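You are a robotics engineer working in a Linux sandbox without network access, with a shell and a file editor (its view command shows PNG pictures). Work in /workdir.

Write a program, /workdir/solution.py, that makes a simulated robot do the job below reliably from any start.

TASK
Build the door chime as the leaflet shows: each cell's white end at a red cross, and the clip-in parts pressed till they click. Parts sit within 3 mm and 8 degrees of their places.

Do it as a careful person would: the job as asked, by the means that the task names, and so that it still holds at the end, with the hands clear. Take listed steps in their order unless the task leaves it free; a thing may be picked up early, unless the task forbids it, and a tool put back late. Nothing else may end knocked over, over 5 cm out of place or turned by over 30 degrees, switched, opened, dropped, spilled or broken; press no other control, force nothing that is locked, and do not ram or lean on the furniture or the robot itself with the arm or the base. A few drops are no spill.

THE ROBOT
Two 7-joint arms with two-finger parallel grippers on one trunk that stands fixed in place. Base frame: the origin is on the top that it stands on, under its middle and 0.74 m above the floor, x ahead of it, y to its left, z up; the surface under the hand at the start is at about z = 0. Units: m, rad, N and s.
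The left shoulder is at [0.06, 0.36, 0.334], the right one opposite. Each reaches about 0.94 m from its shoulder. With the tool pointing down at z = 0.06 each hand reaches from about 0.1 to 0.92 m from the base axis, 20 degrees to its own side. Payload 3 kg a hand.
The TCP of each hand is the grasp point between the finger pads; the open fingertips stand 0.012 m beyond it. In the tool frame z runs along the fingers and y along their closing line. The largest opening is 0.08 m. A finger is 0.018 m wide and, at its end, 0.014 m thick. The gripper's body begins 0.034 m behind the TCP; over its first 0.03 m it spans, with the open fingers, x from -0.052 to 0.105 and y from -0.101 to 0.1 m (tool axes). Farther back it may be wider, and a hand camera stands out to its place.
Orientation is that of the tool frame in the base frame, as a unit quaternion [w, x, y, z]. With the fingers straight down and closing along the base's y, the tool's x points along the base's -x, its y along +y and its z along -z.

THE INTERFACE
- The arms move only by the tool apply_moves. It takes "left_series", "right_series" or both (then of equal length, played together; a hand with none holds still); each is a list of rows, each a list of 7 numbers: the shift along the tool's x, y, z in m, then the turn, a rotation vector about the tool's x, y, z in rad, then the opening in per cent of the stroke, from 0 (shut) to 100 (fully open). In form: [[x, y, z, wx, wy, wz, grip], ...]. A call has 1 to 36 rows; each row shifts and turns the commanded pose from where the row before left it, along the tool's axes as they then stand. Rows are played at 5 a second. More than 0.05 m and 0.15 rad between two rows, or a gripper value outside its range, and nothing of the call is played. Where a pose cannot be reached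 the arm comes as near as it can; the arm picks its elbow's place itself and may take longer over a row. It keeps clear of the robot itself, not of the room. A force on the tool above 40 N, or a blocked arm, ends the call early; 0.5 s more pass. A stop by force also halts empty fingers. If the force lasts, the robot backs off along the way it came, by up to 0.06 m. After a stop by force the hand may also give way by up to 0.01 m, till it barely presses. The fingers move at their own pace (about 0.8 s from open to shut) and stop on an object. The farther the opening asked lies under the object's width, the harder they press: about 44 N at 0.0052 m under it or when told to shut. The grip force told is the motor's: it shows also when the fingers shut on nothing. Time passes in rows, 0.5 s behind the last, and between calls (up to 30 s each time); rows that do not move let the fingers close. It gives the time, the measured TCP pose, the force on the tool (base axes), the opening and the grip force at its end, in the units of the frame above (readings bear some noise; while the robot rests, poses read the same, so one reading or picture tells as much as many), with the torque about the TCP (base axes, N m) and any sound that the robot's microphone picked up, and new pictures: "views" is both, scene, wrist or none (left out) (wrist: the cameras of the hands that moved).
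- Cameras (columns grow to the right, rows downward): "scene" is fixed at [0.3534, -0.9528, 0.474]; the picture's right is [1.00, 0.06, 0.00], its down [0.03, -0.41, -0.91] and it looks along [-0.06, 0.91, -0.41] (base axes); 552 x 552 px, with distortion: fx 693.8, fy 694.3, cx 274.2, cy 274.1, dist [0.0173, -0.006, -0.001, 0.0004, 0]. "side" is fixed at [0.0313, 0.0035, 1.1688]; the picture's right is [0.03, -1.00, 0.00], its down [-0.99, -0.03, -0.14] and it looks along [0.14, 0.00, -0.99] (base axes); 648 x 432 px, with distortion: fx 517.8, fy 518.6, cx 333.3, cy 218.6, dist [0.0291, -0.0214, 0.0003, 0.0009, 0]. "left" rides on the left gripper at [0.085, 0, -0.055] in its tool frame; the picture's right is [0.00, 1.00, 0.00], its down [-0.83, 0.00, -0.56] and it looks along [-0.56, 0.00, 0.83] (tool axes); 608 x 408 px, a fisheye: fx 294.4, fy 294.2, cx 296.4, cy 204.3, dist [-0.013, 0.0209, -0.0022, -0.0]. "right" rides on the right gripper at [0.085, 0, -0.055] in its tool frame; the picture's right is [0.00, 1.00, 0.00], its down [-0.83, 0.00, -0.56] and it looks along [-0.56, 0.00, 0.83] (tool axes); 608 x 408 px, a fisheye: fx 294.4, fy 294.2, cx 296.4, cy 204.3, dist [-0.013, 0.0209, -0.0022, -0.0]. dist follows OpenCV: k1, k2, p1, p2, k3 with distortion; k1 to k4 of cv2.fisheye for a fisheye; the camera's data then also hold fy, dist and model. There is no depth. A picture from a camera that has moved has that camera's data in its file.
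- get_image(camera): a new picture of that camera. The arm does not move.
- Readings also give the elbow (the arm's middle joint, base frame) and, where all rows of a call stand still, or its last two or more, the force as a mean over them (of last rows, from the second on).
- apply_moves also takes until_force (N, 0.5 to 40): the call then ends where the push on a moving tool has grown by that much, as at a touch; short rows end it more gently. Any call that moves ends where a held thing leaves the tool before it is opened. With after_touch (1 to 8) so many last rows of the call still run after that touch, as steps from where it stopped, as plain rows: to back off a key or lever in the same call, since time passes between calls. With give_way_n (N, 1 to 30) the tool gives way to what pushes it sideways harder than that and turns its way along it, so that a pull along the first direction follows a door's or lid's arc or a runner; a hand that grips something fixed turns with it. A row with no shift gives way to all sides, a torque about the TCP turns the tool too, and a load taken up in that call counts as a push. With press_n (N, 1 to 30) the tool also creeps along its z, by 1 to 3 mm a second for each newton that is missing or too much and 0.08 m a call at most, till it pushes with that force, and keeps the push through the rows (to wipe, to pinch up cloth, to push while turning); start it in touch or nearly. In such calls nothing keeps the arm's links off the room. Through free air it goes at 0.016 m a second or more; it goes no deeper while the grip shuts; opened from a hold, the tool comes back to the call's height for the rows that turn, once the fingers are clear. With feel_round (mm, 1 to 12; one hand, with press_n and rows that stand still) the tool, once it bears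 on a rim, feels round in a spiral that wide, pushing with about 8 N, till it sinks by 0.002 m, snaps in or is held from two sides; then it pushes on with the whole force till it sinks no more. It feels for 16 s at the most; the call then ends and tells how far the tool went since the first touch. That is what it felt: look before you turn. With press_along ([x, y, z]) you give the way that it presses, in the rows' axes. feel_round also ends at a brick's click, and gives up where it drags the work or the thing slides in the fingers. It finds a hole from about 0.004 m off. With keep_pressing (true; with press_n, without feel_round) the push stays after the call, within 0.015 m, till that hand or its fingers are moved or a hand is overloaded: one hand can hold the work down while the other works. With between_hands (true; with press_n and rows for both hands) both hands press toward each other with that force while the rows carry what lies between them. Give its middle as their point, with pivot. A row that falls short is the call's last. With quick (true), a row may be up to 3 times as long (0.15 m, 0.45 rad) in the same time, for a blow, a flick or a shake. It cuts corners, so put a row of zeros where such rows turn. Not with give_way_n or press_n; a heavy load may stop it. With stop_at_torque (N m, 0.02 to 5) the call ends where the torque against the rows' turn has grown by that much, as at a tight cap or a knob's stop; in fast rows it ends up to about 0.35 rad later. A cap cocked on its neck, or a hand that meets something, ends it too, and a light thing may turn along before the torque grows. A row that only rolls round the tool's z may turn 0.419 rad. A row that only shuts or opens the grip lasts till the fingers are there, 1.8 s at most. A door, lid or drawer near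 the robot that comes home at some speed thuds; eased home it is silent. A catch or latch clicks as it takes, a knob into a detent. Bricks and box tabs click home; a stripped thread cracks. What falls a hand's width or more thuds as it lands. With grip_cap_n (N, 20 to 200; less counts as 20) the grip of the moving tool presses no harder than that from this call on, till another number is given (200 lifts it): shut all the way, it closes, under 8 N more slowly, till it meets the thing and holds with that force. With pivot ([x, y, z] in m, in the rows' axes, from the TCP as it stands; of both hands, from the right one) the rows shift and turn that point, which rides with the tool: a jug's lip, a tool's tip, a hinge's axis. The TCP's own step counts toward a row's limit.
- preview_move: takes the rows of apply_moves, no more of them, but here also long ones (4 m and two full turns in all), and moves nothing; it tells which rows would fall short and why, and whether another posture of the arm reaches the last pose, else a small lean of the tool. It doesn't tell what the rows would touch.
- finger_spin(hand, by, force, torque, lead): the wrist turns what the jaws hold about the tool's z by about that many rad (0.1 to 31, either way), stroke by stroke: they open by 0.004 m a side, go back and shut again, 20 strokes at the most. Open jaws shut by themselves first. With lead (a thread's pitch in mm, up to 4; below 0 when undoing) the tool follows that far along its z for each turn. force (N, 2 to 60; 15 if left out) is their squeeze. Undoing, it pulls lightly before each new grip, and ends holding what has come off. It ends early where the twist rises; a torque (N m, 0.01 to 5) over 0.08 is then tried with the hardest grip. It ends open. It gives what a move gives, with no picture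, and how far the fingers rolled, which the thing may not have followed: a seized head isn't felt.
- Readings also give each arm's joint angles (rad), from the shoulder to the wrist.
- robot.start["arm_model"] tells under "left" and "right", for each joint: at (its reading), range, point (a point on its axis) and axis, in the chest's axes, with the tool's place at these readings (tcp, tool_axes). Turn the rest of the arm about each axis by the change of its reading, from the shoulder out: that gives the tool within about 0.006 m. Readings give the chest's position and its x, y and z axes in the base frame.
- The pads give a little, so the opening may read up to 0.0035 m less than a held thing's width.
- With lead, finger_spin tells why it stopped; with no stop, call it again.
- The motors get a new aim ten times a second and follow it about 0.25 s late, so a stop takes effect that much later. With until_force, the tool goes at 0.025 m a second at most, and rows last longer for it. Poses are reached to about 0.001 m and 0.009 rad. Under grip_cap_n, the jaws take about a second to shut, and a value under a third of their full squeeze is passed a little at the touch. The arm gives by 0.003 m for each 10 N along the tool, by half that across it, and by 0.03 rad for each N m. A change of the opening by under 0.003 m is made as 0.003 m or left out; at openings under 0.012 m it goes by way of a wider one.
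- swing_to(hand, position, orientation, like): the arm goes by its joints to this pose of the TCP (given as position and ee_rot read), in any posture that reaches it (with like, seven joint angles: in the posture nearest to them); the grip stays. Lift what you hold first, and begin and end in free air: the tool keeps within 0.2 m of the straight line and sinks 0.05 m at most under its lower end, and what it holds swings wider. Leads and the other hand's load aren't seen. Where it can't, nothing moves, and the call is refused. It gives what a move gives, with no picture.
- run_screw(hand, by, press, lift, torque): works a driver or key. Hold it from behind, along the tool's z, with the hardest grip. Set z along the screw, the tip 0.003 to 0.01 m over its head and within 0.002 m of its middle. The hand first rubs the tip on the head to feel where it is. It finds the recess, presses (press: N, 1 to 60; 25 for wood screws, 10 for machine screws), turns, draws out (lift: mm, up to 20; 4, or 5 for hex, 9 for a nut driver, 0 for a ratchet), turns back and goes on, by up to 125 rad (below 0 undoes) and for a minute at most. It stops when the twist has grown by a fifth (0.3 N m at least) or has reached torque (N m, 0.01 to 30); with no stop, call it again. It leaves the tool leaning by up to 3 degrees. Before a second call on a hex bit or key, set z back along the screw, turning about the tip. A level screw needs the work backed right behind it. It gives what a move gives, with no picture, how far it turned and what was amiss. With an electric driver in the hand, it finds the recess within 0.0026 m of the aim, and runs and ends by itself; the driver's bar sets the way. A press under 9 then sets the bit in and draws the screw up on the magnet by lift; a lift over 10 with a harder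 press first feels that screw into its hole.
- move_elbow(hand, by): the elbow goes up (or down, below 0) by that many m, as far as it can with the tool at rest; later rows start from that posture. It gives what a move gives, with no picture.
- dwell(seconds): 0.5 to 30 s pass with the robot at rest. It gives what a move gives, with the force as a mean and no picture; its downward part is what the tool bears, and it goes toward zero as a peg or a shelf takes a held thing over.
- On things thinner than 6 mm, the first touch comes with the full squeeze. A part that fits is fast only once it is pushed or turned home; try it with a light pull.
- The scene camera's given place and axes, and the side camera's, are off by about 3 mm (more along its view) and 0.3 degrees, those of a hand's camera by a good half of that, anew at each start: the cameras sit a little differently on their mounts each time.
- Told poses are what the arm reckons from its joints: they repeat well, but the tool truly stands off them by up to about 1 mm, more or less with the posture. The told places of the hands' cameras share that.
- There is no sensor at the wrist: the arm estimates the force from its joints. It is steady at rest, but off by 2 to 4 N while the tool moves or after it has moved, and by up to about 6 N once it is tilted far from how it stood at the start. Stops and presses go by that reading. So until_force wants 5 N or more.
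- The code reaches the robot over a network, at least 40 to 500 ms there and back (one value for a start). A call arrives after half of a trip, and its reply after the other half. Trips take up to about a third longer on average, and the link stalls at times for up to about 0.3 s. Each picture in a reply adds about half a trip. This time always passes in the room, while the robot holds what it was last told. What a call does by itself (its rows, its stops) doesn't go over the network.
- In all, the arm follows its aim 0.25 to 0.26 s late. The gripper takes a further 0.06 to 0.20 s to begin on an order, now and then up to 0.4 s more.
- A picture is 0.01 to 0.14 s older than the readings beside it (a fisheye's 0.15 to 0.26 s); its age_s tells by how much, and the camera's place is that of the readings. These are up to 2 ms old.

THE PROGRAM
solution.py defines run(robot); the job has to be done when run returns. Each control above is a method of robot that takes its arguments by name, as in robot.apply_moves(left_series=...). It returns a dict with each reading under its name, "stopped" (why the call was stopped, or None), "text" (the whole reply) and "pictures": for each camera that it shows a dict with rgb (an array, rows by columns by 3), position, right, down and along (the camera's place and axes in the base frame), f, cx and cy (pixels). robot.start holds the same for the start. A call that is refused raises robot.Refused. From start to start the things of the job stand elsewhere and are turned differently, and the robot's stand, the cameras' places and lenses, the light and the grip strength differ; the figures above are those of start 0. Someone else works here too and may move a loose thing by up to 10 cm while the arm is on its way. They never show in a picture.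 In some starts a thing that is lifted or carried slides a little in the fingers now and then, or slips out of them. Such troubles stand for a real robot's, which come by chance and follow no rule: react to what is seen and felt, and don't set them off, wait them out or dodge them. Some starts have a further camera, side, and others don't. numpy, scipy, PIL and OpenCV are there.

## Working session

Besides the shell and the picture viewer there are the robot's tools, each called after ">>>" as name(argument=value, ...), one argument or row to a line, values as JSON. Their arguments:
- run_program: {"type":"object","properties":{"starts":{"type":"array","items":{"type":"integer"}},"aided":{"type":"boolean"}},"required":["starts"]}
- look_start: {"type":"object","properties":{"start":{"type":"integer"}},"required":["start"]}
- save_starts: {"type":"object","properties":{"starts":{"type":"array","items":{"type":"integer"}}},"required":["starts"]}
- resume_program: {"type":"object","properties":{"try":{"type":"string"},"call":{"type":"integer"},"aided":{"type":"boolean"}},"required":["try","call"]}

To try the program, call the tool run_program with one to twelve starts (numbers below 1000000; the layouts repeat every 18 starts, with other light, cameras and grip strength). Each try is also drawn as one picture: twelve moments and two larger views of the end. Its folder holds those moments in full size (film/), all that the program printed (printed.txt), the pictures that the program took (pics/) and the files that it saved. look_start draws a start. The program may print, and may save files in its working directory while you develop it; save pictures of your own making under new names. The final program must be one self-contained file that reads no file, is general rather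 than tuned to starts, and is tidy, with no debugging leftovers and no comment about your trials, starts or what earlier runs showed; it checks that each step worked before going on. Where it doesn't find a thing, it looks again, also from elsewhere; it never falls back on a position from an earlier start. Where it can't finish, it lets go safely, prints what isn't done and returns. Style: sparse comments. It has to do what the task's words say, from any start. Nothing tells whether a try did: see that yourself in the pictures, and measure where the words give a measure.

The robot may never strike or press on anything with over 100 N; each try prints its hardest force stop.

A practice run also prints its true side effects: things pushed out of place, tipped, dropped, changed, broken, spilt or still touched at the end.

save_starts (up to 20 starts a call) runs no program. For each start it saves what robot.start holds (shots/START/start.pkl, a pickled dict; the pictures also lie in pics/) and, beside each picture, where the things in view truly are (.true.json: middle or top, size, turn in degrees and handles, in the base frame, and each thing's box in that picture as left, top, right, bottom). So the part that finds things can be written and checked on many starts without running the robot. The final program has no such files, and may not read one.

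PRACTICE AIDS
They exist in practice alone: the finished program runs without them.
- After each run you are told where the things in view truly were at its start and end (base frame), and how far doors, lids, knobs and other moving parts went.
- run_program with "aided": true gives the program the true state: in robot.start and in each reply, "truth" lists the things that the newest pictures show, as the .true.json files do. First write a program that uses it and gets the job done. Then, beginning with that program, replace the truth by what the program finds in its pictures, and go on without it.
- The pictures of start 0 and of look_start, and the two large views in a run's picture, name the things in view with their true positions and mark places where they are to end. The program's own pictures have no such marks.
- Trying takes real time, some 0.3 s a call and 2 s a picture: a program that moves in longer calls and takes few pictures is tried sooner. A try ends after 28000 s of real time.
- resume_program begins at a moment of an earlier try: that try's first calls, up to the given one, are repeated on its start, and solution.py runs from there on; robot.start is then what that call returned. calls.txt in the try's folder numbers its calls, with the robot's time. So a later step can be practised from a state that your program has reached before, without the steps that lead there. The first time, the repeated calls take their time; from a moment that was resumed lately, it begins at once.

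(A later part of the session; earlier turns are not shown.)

```bash
cd /workdir; cat > src/c_xchart.py <<'E'


# ---------------------------------------------------------------- the table from above

# The mix of red, green and blue in which a bar's top edge stands out from wood.
GLINTS = {SHORT_BAR: (-0.47, 0, 1), LONG_BAR: (0.5, 0.5, -1.8)}


def gather(views, images, points, scene=()):
    """What each view's image has at a grid of points, and whether the view shows them."""
    values, shown = [], []
    for view, image in zip(views, images):
        near = np.linalg.norm(points - view.pose[:3, 3], axis=-1) < 0.72
        pixels = np.full(near.shape + (2,), -9, np.float32)
        pixels[near] = view.project(points[near])
        values.append(cv2.remap(image.astype(np.float32), pixels, None, cv2.INTER_LINEAR))
        shown.append(cv2.remap(view.expected(list(scene)), pixels, None, cv2.INTER_NEAREST) != UNKNOWN)
    return np.array(values), np.array(shown)


def averaged(values, shown):
    return (np.sum(values * shown, 0) / np.maximum(shown.sum(0), 1)).astype(np.float32)


def bare(views, points):
    """Whether some view sees the table's wood through the points."""
    wood, shown = gather(views, [view.wood for view in views], points)
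    return np.any((wood > 0.5) & shown, 0)


class Chart:
    """A square in the x-y plane of a pose, in cells of that size."""

    def __init__(self, pose, half, cell):
        self.pose, self.cell, self.middle = pose, cell, round(half / cell)
        self.points = self.places(np.indices(2 * [2 * self.middle + 1]).transpose(1, 2, 0))

    def places(self, cells, yaw=0.0):
        return apply(self.pose, (cells - self.middle) * self.cell @ yawed(yaw).T[:2])

    def morph(self, mask, operation, width):
        disc = cv2.getStructuringElement(cv2.MORPH_ELLIPSE, 2 * [round(width / self.cell / 2) * 2 + 1])
        return cv2.morphologyEx(mask.astype(np.uint8), operation, disc) > 0

    def over(self, values, x, y):
        """For each cell, the mean over a rectangle (mm) beside it."""
        spans = np.array([x, y]) * MM / self.cell
        size = np.round(np.ptp(spans, axis=1) / 2 - 0.01).astype(int) * 2 + 1
        return np.roll(cv2.blur(values, size[::-1].tolist()), -np.round(spans.mean(1)).astype(int), (0, 1))

    def search(self, layers, score, yaws):
        """The best score of a pattern in the layers, and the pose at which it gets it."""
        found = []
        for yaw in np.radians(yaws):
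            turn = cv2.getRotationMatrix2D((self.middle, self.middle), -yaw / DEG, 1)
            scores = score(*(cv2.warpAffine(layer.astype(np.float32), turn, layer.shape) for layer in layers))
            cell = np.array(np.unravel_index(scores.argmax(), scores.shape))
            found.append((scores.max(), frame(self.places(cell, yaw), self.pose[:3, :3] @ yawed(yaw))))
        return max(found, key=lambda option: option[0])


def table_chart(height=0.0):
    return Chart(frame((0.35, 0, height)), 0.9, 2 * MM)


def find_plate(views):
    """Finds the mat's green border, then the plate on it; its pockets tell which way round it lies."""
    chart = table_chart()

    def border(mat):
        return sum(chart.over(mat, about(140), about(6, 99 * side)) + chart.over(mat, about(10, 131 * side), about(105)) for side in (1, -1))
    green = averaged(*gather(views, [view.paints == MAT for view in views], chart.points))
    score, pose = chart.search([green], border, np.arange(0, 180, 3))
    views = sorted(views, key=lambda view: np.linalg.norm(view.pose[:3, 3] - pose[:3, 3]))[:4]
    fits = [fit(views, PLATE, pose @ frame(PLATE_TOP * EZ, yawed(turn)), [], (0.01, 0.01, 1e-4, 1e-3, 1e-3, 0.05)) for turn in (0, np.pi)]
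    pose, quality = max(fits, key=lambda option: option[1])
    return pose if score > 1.4 and quality > 0.35 else None


def find_leaflet(views):
    """Finds the leaflet's foot: a wide patch without wood that is pale along its front."""
    chart = table_chart()
    wood = bare(views, chart.points)
    pale = averaged(*gather(views, [view.paints == WHITE for view in views], chart.points))

    def foot(wood, pale):
        sides = sum(chart.over(wood, about(9, 219 * side), (1, 30)) - chart.over(wood, about(9, 201 * side), (1, 30)) for side in (1, -1))
        return chart.over(pale - wood, about(209), (1, 15)) + chart.over(wood, about(209), (-15, -1)) + sides / 4
    score, pose = chart.search([wood, pale], foot, np.arange(-120, -60))
    return pose if score > 1.5 else None


def find_table(views, plate):
    """The cells of the table that the plate lies on, and those of them that are bare."""
    chart = table_chart()
    wood = bare(views, chart.points)
    _, labels = cv2.connectedComponents(chart.morph(wood, cv2.MORPH_OPEN, 0.02).astype(np.uint8))
    around = labels[(labels > 0) & (np.linalg.norm(chart.points - plate[:3, 3], axis=-1) < 0.3)]
    hull = cv2.convexHull(cv2.findNonZero((labels == np.bincount(around).argmax()).astype(np.uint8)))
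    table = cv2.fillConvexPoly(np.zeros(wood.shape, np.uint8), hull, 1) > 0
    return table, table & wood


def find_clutter(views, strange):
    """A box around each patch of strange cells, as high as the views leave room for."""
    chart, boxes = table_chart(), []
    count, labels = cv2.connectedComponents(chart.morph(strange, cv2.MORPH_OPEN, 0.014).astype(np.uint8))
    heights = np.arange(0.01, 0.3, 0.01)
    for label in range(1, count):
        places = chart.points[labels == label][::7]
        filled = np.sum(~bare(views, places + heights[:, None, None] * EZ), 1) > 3
        middle, size, angle = cv2.minAreaRect(chart.points[labels == label][:, :2].astype(np.float32))
        half = np.array(size) / 2 + 5 * MM
        height = heights[np.argmin(np.r_[filled[:-1], False])]
        boxes.append(Boxes.around([((*-half, 0), (*half, height))], frame((*middle, 0), yawed(angle * DEG))))
    return boxes


def find_bar(views, kind, chart, yaws, scene, allowed=True):
    """Finds the top edge of a bar in the chart's plane; also tells how much of its length shows."""
    glints, shown = gather(views, [view.image @ GLINTS[kind] for view in views], chart.points, scene)
    flank = 3 + 3 * chart.cell / MM

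    def edge(glint, known):
        beside = np.maximum(*(chart.over(glint, about(0.5), about(1, flank * side)) for side in (1, -1)))
        ridge = np.tanh(np.maximum(chart.over(glint, about(0.5), about(1), ) - beside, 0) / 20) - 0.25
        return chart.over(ridge * (chart.over(known, about(1), about(flank + 1)) > 0.99), about(kind.body[0] / MM), about(0.5)) / 0.75
    score, pose = chart.search([averaged(glints, shown), shown.any(0) & allowed], edge, yaws)
    return pose @ frame(-2 * kind.centre), score
E
sed -i 's/about(1), ) - beside/about(1)) - beside/' src/c_xchart.py
cat > x.py <<'E'
from dev import *
from truth import things
import time
def show(n,p,T,*a):
    t=[t for t in T if n in t['name']]
    print('   ',n,None if p is None else (p[:3,3]*1e3,round(np.arctan2(p[1,0],p[0,0])/DEG,2)),[(t['centre'],t['yaw']) for t in t], 't',round(time.time()-t0,1),*a)
ims=[]
for s in (5,7,16,0,6,10):
    views=[loadv(f) for f in sorted(glob.glob(f'runs/011_start{s}/v*.pkl'))]
    print(s,len(views)); T=things(s); t0=time.time()
    plate=find_plate(views); show('back plate',plate,T)
    l=find_leaflet(views); show('leaflet',None if l is None else l@frame((0,.0965,0)),T)
    scene=[(LEAFLET,l)]*(l is not None)
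    table,wood=find_table(views,plate); ch=table_chart()
    allowed=ch.morph(ch.morph(wood,cv2.MORPH_CLOSE,.04),cv2.MORPH_ERODE,.03)
    for k in BARS:
        p,q=find_bar(views,k,table_chart(.032),np.arange(0,180,1.5),scene,allowed); show(k.name,p,T,q)
    known=leaflet_boxes(l)+TRUNK+bulk_box(PLATE,plate)
    strange=table&~wood; strange[strange]=known.distances(ch.points[strange]+.01*EZ).min(1)>.015
    cl=find_clutter(views,strange)
    print('    clutter',[(b.centres[0].round(2).tolist(),(2*b.halves[0]).round(2).tolist()) for b in cl],round(time.time()-t0,1))
    im=np.dstack([table*80+wood*100+allowed*70,table*80+wood*100,table*80+wood*100+strange*170])[250:720][::-1,::-1]; ims.append(im)
save('v/chart.png',grid(ims,2))
E
python x.py
```

```text
5 10
    back plate (array([341.  , 219.67,   6.47]), np.float64(-90.08)) [([0.345, 0.22, 0.022], -90.0)] t 5.7
    leaflet (array([684.22, 138.7 ,   0.  ]), np.float64(-93.0)) [([0.684, 0.138, 0.133], -93.0)] t 11.1
    short tone bar (array([496., 502.,   6.]), np.float64(90.0)) [([0.5, 0.505, 0.019], -90.0)] t 18.3 0.8569188
    long tone bar (array([446., 504.,   6.]), np.float64(90.0)) [([0.45, 0.505, 0.019], -90.0)] t 24.5 0.6305573
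    clutter [([-0.08, -0.51, 0.15], [0.06, 0.1, 0.29]), ([-0.09, -0.23, 0.15], [0.04, 0.03, 0.29]), ([-0.08, -0.01, 0.15], [0.4, 0.05, 0.29]), ([-0.07, -0.71, 0.15], [0.05, 0.19, 0.29]), ([-0.09, 0.24, 0.15], [0.03, 0.03, 0.29]), ([-0.08, 0.52, 0.15], [0.11, 0.05, 0.29]), ([-0.08, 0.7, 0.15], [0.15, 0.04, 0.29]), ([0.07, -0.51, 0.02], [0.05, 0.09, 0.04]), ([0.14, 0.12, 0.02], [0.06, 0.04, 0.04]), ([0.15, 0.54, 0.03], [0.1, 0.05, 0.06]), ([0.28, 0.44, 0.02], [0.07, 0.04, 0.05]), ([0.31, -0.88, 0.03], [0.06, 0.05, 0.06]), ([0.4, -0.17, 0.02], [0.03, 0.07, 0.03]), ([0.4, 0.57, 0.02], [0.03, 0.03, 0.03]), ([0.47, -0.07, 0.02], [0.03, 0.03, 0.05]), ([0.47, 0.02, 0.02], [0.03, 0.03, 0.04]), ([0.5, -0.22, 0.02], [0.05, 0.07, 0.05]), ([0.5, 0.3, 0.02], [0.03, 0.03, 0.03]), ([0.5, 0.21, 0.02], [0.03, 0.03, 0.03]), ([0.53, -0.1, 0.01], [0.03, 0.05, 0.03]), ([0.56, 0.54, 0.02], [0.03, 0.03, 0.03]), ([0.61, -0.49, 0.02], [0.03, 0.03, 0.03]), ([0.75, 0.77, 0.15], [0.22, 0.14, 0.29]), ([0.74, -0.79, 0.14], [0.16, 0.2, 0.29]), ([0.73, -0.37, 0.15], [0.07, 0.1, 0.29]), ([0.77, -0.1, 0.15], [0.03, 0.03, 0.29])] 30.5
7 10
    back plate (array([343.4 , -82.25,   7.03]), np.float64(-89.84)) [([0.345, -0.08, 0.022], -90.0)] t 3.2
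    leaflet (array([ 678.5, -122. ,    0. ]), np.float64(-90.0)) [([0.679, -0.119, 0.133], -90.0)] t 7.7
    short tone bar (array([496., 204.,   6.]), np.float64(90.0)) [([0.5, 0.205, 0.019], -90.0)] t 14.8 0.96126366
    long tone bar (array([446., 202.,   6.]), np.float64(90.0)) [([0.45, 0.205, 0.019], -90.0)] t 20.7 0.9239519
    clutter [([-0.08, 0.51, 0.15], [0.06, 0.09, 0.29]), ([-0.08, -0.02, 0.15], [0.05, 0.4, 0.29]), ([-0.07, -0.52, 0.15], [0.1, 0.04, 0.29]), ([-0.07, -0.64, 0.15], [0.03, 0.03, 0.29]), ([0.17, 0.63, 0.14], [0.24, 0.04, 0.29]), ([0.12, -0.79, 0.02], [0.09, 0.03, 0.05]), ([0.17, 0.21, 0.02], [0.04, 0.09, 0.04]), ([0.18, -0.79, 0.01], [0.03, 0.03, 0.02]), ([0.2, -0.16, 0.01], [0.03, 0.06, 0.03]), ([0.3, 0.24, 0.02], [0.03, 0.03, 0.03]), ([0.32, 0.3, 0.02], [0.03, 0.03, 0.03]), ([0.36, 0.14, 0.02], [0.07, 0.04, 0.04]), ([0.37, -0.32, 0.02], [0.07, 0.03, 0.03]), ([0.36, 0.27, 0.01], [0.03, 0.03, 0.03]), ([0.4, 0.64, 0.02], [0.04, 0.07, 0.03]), ([0.39, -0.81, 0.02], [0.03, 0.03, 0.03]), ([0.4, 0.31, 0.02], [0.03, 0.03, 0.03]), ([0.43, -0.54, 0.02], [0.04, 0.07, 0.05]), ([0.47, -0.39, 0.02], [0.07, 0.04, 0.05]), ([0.47, -0.3, 0.03], [0.05, 0.03, 0.06]), ([0.53, -0.21, 0.02], [0.06, 0.04, 0.05]), ([0.65, 0.63, 0.02], [0.03, 0.13, 0.04]), ([0.74, -0.68, 0.15], [0.07, 0.12, 0.29]), ([0.75, 0.12, 0.01], [0.03, 0.03, 0.02])] 26.1
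16 10
    back plate (array([293.24, -28.89,   7.28]), np.float64(-89.8)) [] t 4.8
    leaflet (array([647.57, -58.82,   0.  ]), np.float64(-89.0)) [([0.643, -0.062, 0.133], -90.0)] t 9.9
    short tone bar (array([450., 256.,   6.]), np.float64(90.0)) [([0.45, 0.255, 0.019], -90.0)] t 17.1 0.92171687
    long tone bar (array([400., 258.,   6.]), np.float64(90.0)) [([0.4, 0.255, 0.019], -90.0)] t 21.4 0.7900464
    clutter [([-0.1, -0.0, 0.15], [0.04, 0.04, 0.29]), ([-0.08, -0.52, 0.15], [0.11, 0.06, 0.29]), ([-0.08, -0.65, 0.15], [0.04, 0.07, 0.29]), ([-0.08, 0.52, 0.15], [0.11, 0.06, 0.29]), ([0.11, 0.71, 0.15], [0.25, 0.27, 0.29]), ([0.12, -0.75, 0.03], [0.04, 0.15, 0.06]), ([0.1, -0.16, 0.02], [0.06, 0.04, 0.05]), ([0.18, 0.15, 0.02], [0.07, 0.04, 0.04]), ([0.28, 0.29, 0.02], [0.04, 0.09, 0.05]), ([0.26, 0.68, 0.01], [0.03, 0.03, 0.02]), ([0.31, -0.41, 0.02], [0.04, 0.06, 0.05]), ([0.41, 0.69, 0.01], [0.04, 0.04, 0.02]), ([0.43, -0.33, 0.02], [0.05, 0.03, 0.05]), ([0.43, -0.24, 0.02], [0.05, 0.03, 0.05]), ([0.58, -0.74, 0.03], [0.03, 0.05, 0.06]), ([0.6, 0.69, 0.01], [0.04, 0.04, 0.02]), ([0.66, -0.3, 0.15], [0.05, 0.13, 0.29]), ([0.65, 0.69, 0.02], [0.05, 0.04, 0.03]), ([0.68, -0.67, 0.15], [0.17, 0.08, 0.29]), ([0.7, 0.69, 0.02], [0.04, 0.04, 0.03])] 26.0
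0 6
    back plate (array([242.29,  20.11,   6.76]), np.float64(-89.94)) [] t 3.6
    leaflet (array([593.63,  15.27,   0.  ]), np.float64(-93.0)) [([0.591, 0.02, 0.133], -92.0)] t 7.8
    short tone bar (array([398., 304.,   6.]), np.float64(90.0)) [([0.4, 0.305, 0.019], -90.0)] t 14.1 0.9270212
    long tone bar (array([348., 302.,   6.]), np.float64(90.0)) [([0.35, 0.305, 0.019], -90.0)] t 18.9 0.9625539
    clutter [([-0.07, -0.56, 0.15], [0.14, 0.57, 0.29]), ([-0.12, -0.16, 0.15], [0.14, 0.04, 0.29]), ([-0.11, -0.0, 0.15], [0.08, 0.06, 0.29]), ([-0.12, 0.15, 0.15], [0.15, 0.04, 0.29]), ([-0.12, 0.3, 0.15], [0.04, 0.03, 0.29]), ([-0.08, 0.52, 0.15], [0.11, 0.07, 0.29]), ([-0.08, 0.64, 0.15], [0.06, 0.03, 0.29]), ([0.03, -0.7, 0.02], [0.04, 0.06, 0.05]), ([0.12, -0.7, 0.01], [0.1, 0.04, 0.03]), ([0.12, 0.24, 0.02], [0.08, 0.04, 0.05]), ([0.21, 0.31, 0.02], [0.03, 0.03, 0.03]), ([0.22, 0.73, 0.03], [0.04, 0.03, 0.07]), ([0.23, 0.41, 0.02], [0.03, 0.03, 0.03]), ([0.25, -0.41, 0.03], [0.04, 0.05, 0.07]), ([0.25, -0.22, 0.02], [0.03, 0.03, 0.03]), ([0.29, 0.22, 0.02], [0.03, 0.03, 0.03]), ([0.36, 0.27, 0.03], [0.05, 0.03, 0.07]), ([0.37, -0.28, 0.03], [0.05, 0.04, 0.07]), ([0.38, -0.19, 0.03], [0.04, 0.05, 0.06]), ([0.59, -0.7, 0.15], [0.34, 0.24, 0.29]), ([0.44, 0.04, 0.03], [0.09, 0.04, 0.06]), ([0.45, -0.21, 0.03], [0.04, 0.06, 0.06]), ([0.62, -0.26, 0.14], [0.1, 0.15, 0.29]), ([0.66, 0.25, 0.02], [0.03, 0.03, 0.03])] 22.7
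6 6
    back plate (array([293.52,  17.34,   7.02]), np.float64(-89.92)) [] t 3.6
    leaflet (array([626.35,  10.82,   0.  ]), np.float64(-89.0)) [([0.624, 0.009, 0.133], -89.0)] t 7.2
    short tone bar (array([449.98, 303.49,   6.  ]), np.float64(88.5)) [([0.45, 0.305, 0.019], -90.0)] t 13.1 0.7598481
    long tone bar (array([  46., -706.,    6.]), np.float64(0.0)) [([0.4, 0.305, 0.019], -90.0)] t 17.9 0.842573
    clutter [([-0.03, -0.61, 0.15], [0.16, 0.3, 0.29]), ([-0.1, -0.22, 0.15], [0.06, 0.03, 0.29]), ([-0.1, -0.18, 0.15], [0.03, 0.03, 0.29]), ([-0.05, 0.06, 0.15], [0.12, 0.16, 0.29]), ([0.14, -0.71, 0.03], [0.12, 0.05, 0.07]), ([0.22, 0.54, 0.14], [0.28, 0.25, 0.29]), ([0.22, -0.2, 0.02], [0.04, 0.07, 0.05]), ([0.23, 0.37, 0.14], [0.05, 0.12, 0.29]), ([0.28, -0.37, 0.03], [0.06, 0.04, 0.06]), ([0.32, 0.24, 0.02], [0.03, 0.04, 0.03]), ([0.34, 0.31, 0.03], [0.09, 0.05, 0.06]), ([0.42, -0.28, 0.04], [0.05, 0.04, 0.09]), ([0.42, -0.19, 0.03], [0.04, 0.04, 0.06]), ([0.43, 0.08, 0.02], [0.03, 0.03, 0.03]), ([0.43, 0.16, 0.02], [0.03, 0.03, 0.03]), ([0.47, -0.09, 0.02], [0.03, 0.06, 0.03]), ([0.48, 0.12, 0.02], [0.04, 0.03, 0.03]), ([0.5, -0.21, 0.02], [0.08, 0.04, 0.04]), ([0.67, -0.76, 0.15], [0.13, 0.11, 0.29]), ([0.68, -0.23, 0.15], [0.04, 0.08, 0.29]), ([0.68, -0.57, 0.15], [0.09, 0.08, 0.29]), ([0.69, -0.64, 0.14], [0.04, 0.06, 0.29]), ([0.71, 0.26, 0.15], [0.05, 0.04, 0.29])] 21.2
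10 4
    back plate (array([243.14, -28.42,   6.64]), np.float64(-90.05)) [([0.245, -0.03, 0.022], -90.0)] t 2.6
    leaflet (array([ 585.32, -113.92,    0.  ]), np.float64(-85.0)) [([0.583, -0.107, 0.133], -85.0)] t 5.4
    short tone bar (array([556.23, 172.25,   6.  ]), np.float64(48.0)) [([0.4, 0.255, 0.019], -90.0)] t 10.1 0.85708004
    long tone bar (array([346., 256.,   6.]), np.float64(90.0)) [([0.35, 0.255, 0.019], -90.0)] t 14.1 0.9630824
    clutter [([-0.12, -0.09, 0.15], [0.21, 0.18, 0.29]), ([-0.11, 0.18, 0.15], [0.14, 0.05, 0.29]), ([-0.07, 0.52, 0.15], [0.1, 0.05, 0.29]), ([0.02, 0.75, 0.15], [0.22, 0.11, 0.29]), ([0.08, 0.68, 0.01], [0.03, 0.03, 0.02]), ([0.09, 0.06, 0.01], [0.04, 0.04, 0.03]), ([0.19, 0.69, 0.02], [0.05, 0.19, 0.03]), ([0.3, -0.51, 0.15], [0.15, 0.4, 0.29]), ([0.12, 0.2, 0.02], [0.03, 0.03, 0.03]), ([0.22, 0.29, 0.04], [0.05, 0.07, 0.08]), ([0.26, 0.15, 0.12], [0.03, 0.03, 0.24]), ([0.33, -0.41, 0.15], [0.07, 0.04, 0.29]), ([0.36, 0.21, 0.02], [0.03, 0.06, 0.05]), ([0.36, 0.32, 0.02], [0.03, 0.03, 0.04]), ([0.37, -0.34, 0.03], [0.04, 0.07, 0.06]), ([0.37, -0.25, 0.06], [0.06, 0.04, 0.11]), ([0.38, 0.39, 0.02], [0.04, 0.03, 0.04]), ([0.54, 0.74, 0.15], [0.32, 0.21, 0.29]), ([0.43, -0.16, 0.02], [0.03, 0.08, 0.04]), ([0.42, 0.31, 0.15], [0.04, 0.06, 0.29]), ([0.44, -0.68, 0.14], [0.03, 0.03, 0.29]), ([0.45, -0.4, 0.05], [0.08, 0.04, 0.1]), ([0.53, 0.31, 0.15], [0.09, 0.05, 0.29]), ([0.63, -0.36, 0.15], [0.05, 0.11, 0.29]), ([0.64, -0.65, 0.14], [0.08, 0.18, 0.29]), ([0.66, 0.68, 0.01], [0.04, 0.04, 0.02])] 17.2
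```

View /workdir/v/chart.png

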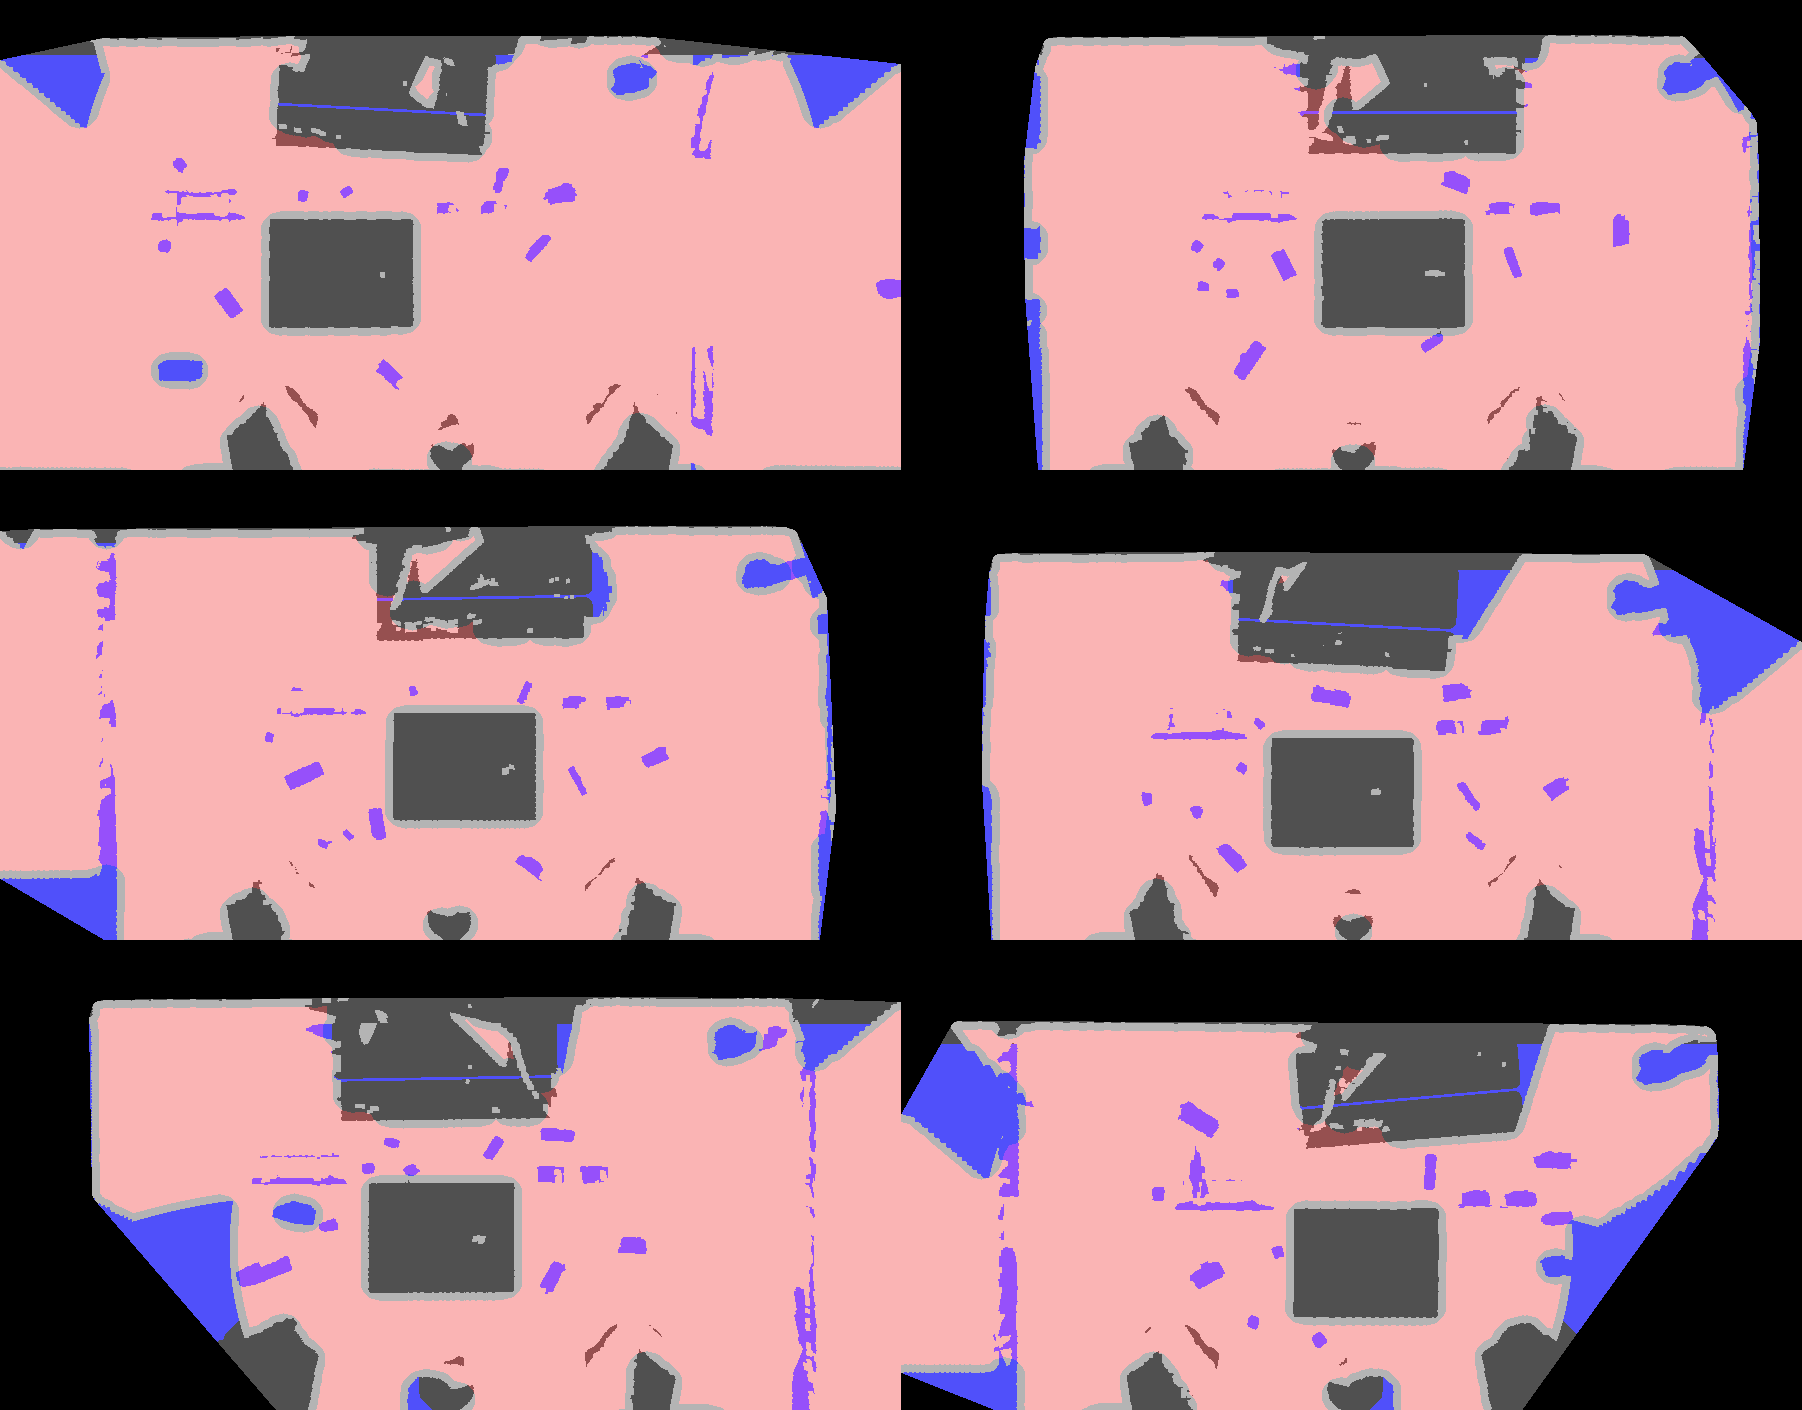

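```bash
cd /workdir; python - <<'E'
p='src/c_view.py'; s=open(p).read()
s=s.replace('''        wood = (green > 3.8) & (np.abs(red - green - 0.28) < 0.15) & (np.abs(green - blue - 0.6) < 0.32)
''','''        wood = (np.abs(red - green - 0.29) < 0.14) & (np.abs(green - blue + 0.4 * green - 2.5) < 0.21)
''')
open(p,'w').write(s)
p='src/c_xchart.py'; s=open(p).read()
a=s.index('def find_table'); b=s.index('def find_bar')
s=s[:a]+'''def find_clutter(chart, strange):
    """A box around each patch of strange cells, about as high as it is long."""
    boxes = []
    count, labels = cv2.connectedComponents(chart.morph(strange, cv2.MORPH_OPEN, 0.016).astype(np.uint8))
    for label in range(1, count):
        middle, size, angle = cv2.minAreaRect(chart.points[labels == label][:, :2].astype(np.float32))
        half = np.array(size) / 2 + 4 * MM
        boxes.append(Boxes.around([((*-half, 0), (*half, min(2 * half.max(), 0.15)))], frame((*middle, 0), yawed(angle * DEG))))
    return boxes


'''+s[b:]
s=s.replace('''def bare(views, points):
    """Whether some view sees the table's wood through the points."""
    wood, shown = gather(views, [view.wood for view in views], points)
    return np.any((wood > 0.5) & shown, 0)
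''','''def bare(views, points, scene=()):
    """Whether some view sees the table's wood at the points, and whether any view shows them."""
    wood, shown = gather(views, [view.wood for view in views], points, scene)
    return np.any((wood > 0.5) & shown, 0), shown.any(0)
''').replace("wood = bare(views, chart.points)\n    pale","wood, _ = bare(views, chart.points)\n    pale")
open(p,'w').write(s)
E
cat > x.py <<'E'
from dev import *
from truth import things
import time
def show(n,p,T,*a):
    t=[t for t in T if n in t['name']]
    print('   ',n,None if p is None else (p[:3,3]*1e3,round(np.arctan2(p[1,0],p[0,0])/DEG,2)),[(t['centre'],t['yaw']) for t in t], 't',round(time.time()-t0,1),*a)
ims=[]
for s in (5,7,16,0,6,10):
    views=[loadv(f) for f in sorted(glob.glob(f'runs/011_start{s}/v*.pkl'))]
    print(s,len(views)); T=things(s); t0=time.time()
    plate=find_plate(views); 
    l=find_leaflet(views); show('leaflet',None if l is None else l@frame((0,.0965,0)),T)
    scene=[(LEAFLET,l)]*(l is not None)
    ch=table_chart(); wood,shown=bare(views,ch.points,scene)
    known=leaflet_boxes(l)+TRUNK+bulk_box(PLATE,plate)+bulk_box(LEAFLET,l)
    r=np.linalg.norm(ch.points-plate[:3,3],axis=-1)
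    d=np.zeros(r.shape); m=(r<.8)&(ch.points[...,0]>.03); d[m]=known.distances(ch.points[m]+.01*EZ).min(1)
    allowed=(d>.02)&(r<.65)
    for k in BARS:
        p,q=find_bar(views,k,table_chart(.032),np.arange(0,180,1.5),scene,allowed); show(k.name,p,T,q)
    strange=shown&~wood&(d>.015)
    cl=find_clutter(ch,strange)
    print('    clutter',[(b.centres[0].round(2).tolist(),(2*b.halves[0]).round(2).tolist()) for b in cl if b.halves.max()>.045],round(time.time()-t0,1))
    im=np.dstack([shown*80+wood*100+allowed*70,shown*80+wood*100,shown*80+wood*100+strange*170])[250:720][::-1,::-1]; ims.append(im)
save('v/chart.png',grid(ims,2))
E
python x.py
```

```text
5 10
    leaflet (array([684.11, 136.7 ,   0.  ]), np.float64(-93.0)) [([0.684, 0.138, 0.133], -93.0)] t 9.8
    short tone bar (array([496., 502.,   6.]), np.float64(90.0)) [([0.5, 0.505, 0.019], -90.0)] t 17.3 0.8569188
    long tone bar (array([446., 504.,   6.]), np.float64(90.0)) [([0.45, 0.505, 0.019], -90.0)] t 22.0 0.6305573
    clutter [([0.23, -0.5, 0.08], [0.41, 0.05, 0.15]), ([0.14, 0.54, 0.05], [0.1, 0.05, 0.1]), ([0.63, -0.5, 0.05], [0.04, 0.11, 0.11])] 22.0
7 10
    leaflet (array([ 676.5, -120. ,    0. ]), np.float64(-90.0)) [([0.679, -0.119, 0.133], -90.0)] t 8.6
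    short tone bar (array([496., 204.,   6.]), np.float64(90.0)) [([0.5, 0.205, 0.019], -90.0)] t 16.4 0.96126366
    long tone bar (array([446., 202.,   6.]), np.float64(90.0)) [([0.45, 0.205, 0.019], -90.0)] t 21.2 0.9239519
    clutter [([0.26, -0.8, 0.08], [0.47, 0.06, 0.15]), ([0.13, 0.65, 0.08], [0.21, 0.07, 0.15]), ([0.17, 0.2, 0.05], [0.04, 0.1, 0.1]), ([0.46, 0.64, 0.08], [0.47, 0.05, 0.15]), ([0.62, -0.81, 0.07], [0.13, 0.05, 0.13]), ([0.74, -0.68, 0.06], [0.07, 0.11, 0.11])] 21.3
16 10
    leaflet (array([645.57, -58.85,   0.  ]), np.float64(-89.0)) [([0.643, -0.062, 0.133], -90.0)] t 8.9
    short tone bar (array([450., 256.,   6.]), np.float64(90.0)) [([0.45, 0.255, 0.019], -90.0)] t 16.5 0.92171687
    long tone bar (array([400., 258.,   6.]), np.float64(90.0)) [([0.4, 0.255, 0.019], -90.0)] t 19.9 0.7900464
    clutter [([0.34, -0.76, 0.08], [0.62, 0.05, 0.15]), ([0.08, 0.7, 0.06], [0.11, 0.08, 0.11]), ([0.28, 0.29, 0.05], [0.05, 0.09, 0.09]), ([0.68, -0.65, 0.07], [0.06, 0.14, 0.14])] 20.0
0 6
    leaflet (array([593.74,  17.27,   0.  ]), np.float64(-93.0)) [([0.591, 0.02, 0.133], -92.0)] t 5.4
    short tone bar (array([398., 304.,   6.]), np.float64(90.0)) [([0.4, 0.305, 0.019], -90.0)] t 11.7 0.9270212
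    long tone bar (array([348., 302.,   6.]), np.float64(90.0)) [([0.35, 0.305, 0.019], -90.0)] t 15.9 0.9625539
    clutter [([0.32, 0.74, 0.08], [0.58, 0.06, 0.15]), ([0.16, -0.7, 0.08], [0.06, 0.2, 0.15]), ([0.45, -0.69, 0.05], [0.1, 0.05, 0.1]), ([0.63, -0.58, 0.05], [0.11, 0.07, 0.11])] 16.0
6 6
    leaflet (array([626.39,   8.82,   0.  ]), np.float64(-89.0)) [([0.624, 0.009, 0.133], -89.0)] t 6.8
    short tone bar (array([449.98, 303.49,   6.  ]), np.float64(88.5)) [([0.45, 0.305, 0.019], -90.0)] t 13.2 0.7598481
    long tone bar (array([400., 300.,   6.]), np.float64(90.0)) [([0.4, 0.305, 0.019], -90.0)] t 16.6 0.67786163
    clutter [([0.17, -0.71, 0.08], [0.06, 0.29, 0.15]), ([0.23, 0.37, 0.06], [0.05, 0.12, 0.12]), ([0.34, 0.31, 0.05], [0.1, 0.05, 0.1]), ([0.52, 0.74, 0.08], [0.27, 0.05, 0.15]), ([0.55, -0.71, 0.05], [0.09, 0.05, 0.09])] 16.7
10 4
    leaflet (array([ 582.81, -108.12,    0.  ]), np.float64(-85.0)) [([0.583, -0.107, 0.133], -85.0)] t 5.1
    short tone bar (array([398., 256.,   6.]), np.float64(90.0)) [([0.4, 0.255, 0.019], -90.0)] t 10.8 0.5687358
    long tone bar (array([346., 256.,   6.]), np.float64(90.0)) [([0.35, 0.255, 0.019], -90.0)] t 14.9 0.9630824
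    clutter [([0.5, 0.68, 0.05], [0.05, 0.1, 0.1]), ([0.53, 0.3, 0.05], [0.1, 0.05, 0.1]), ([0.64, -0.65, 0.07], [0.08, 0.15, 0.15])] 15.0
```

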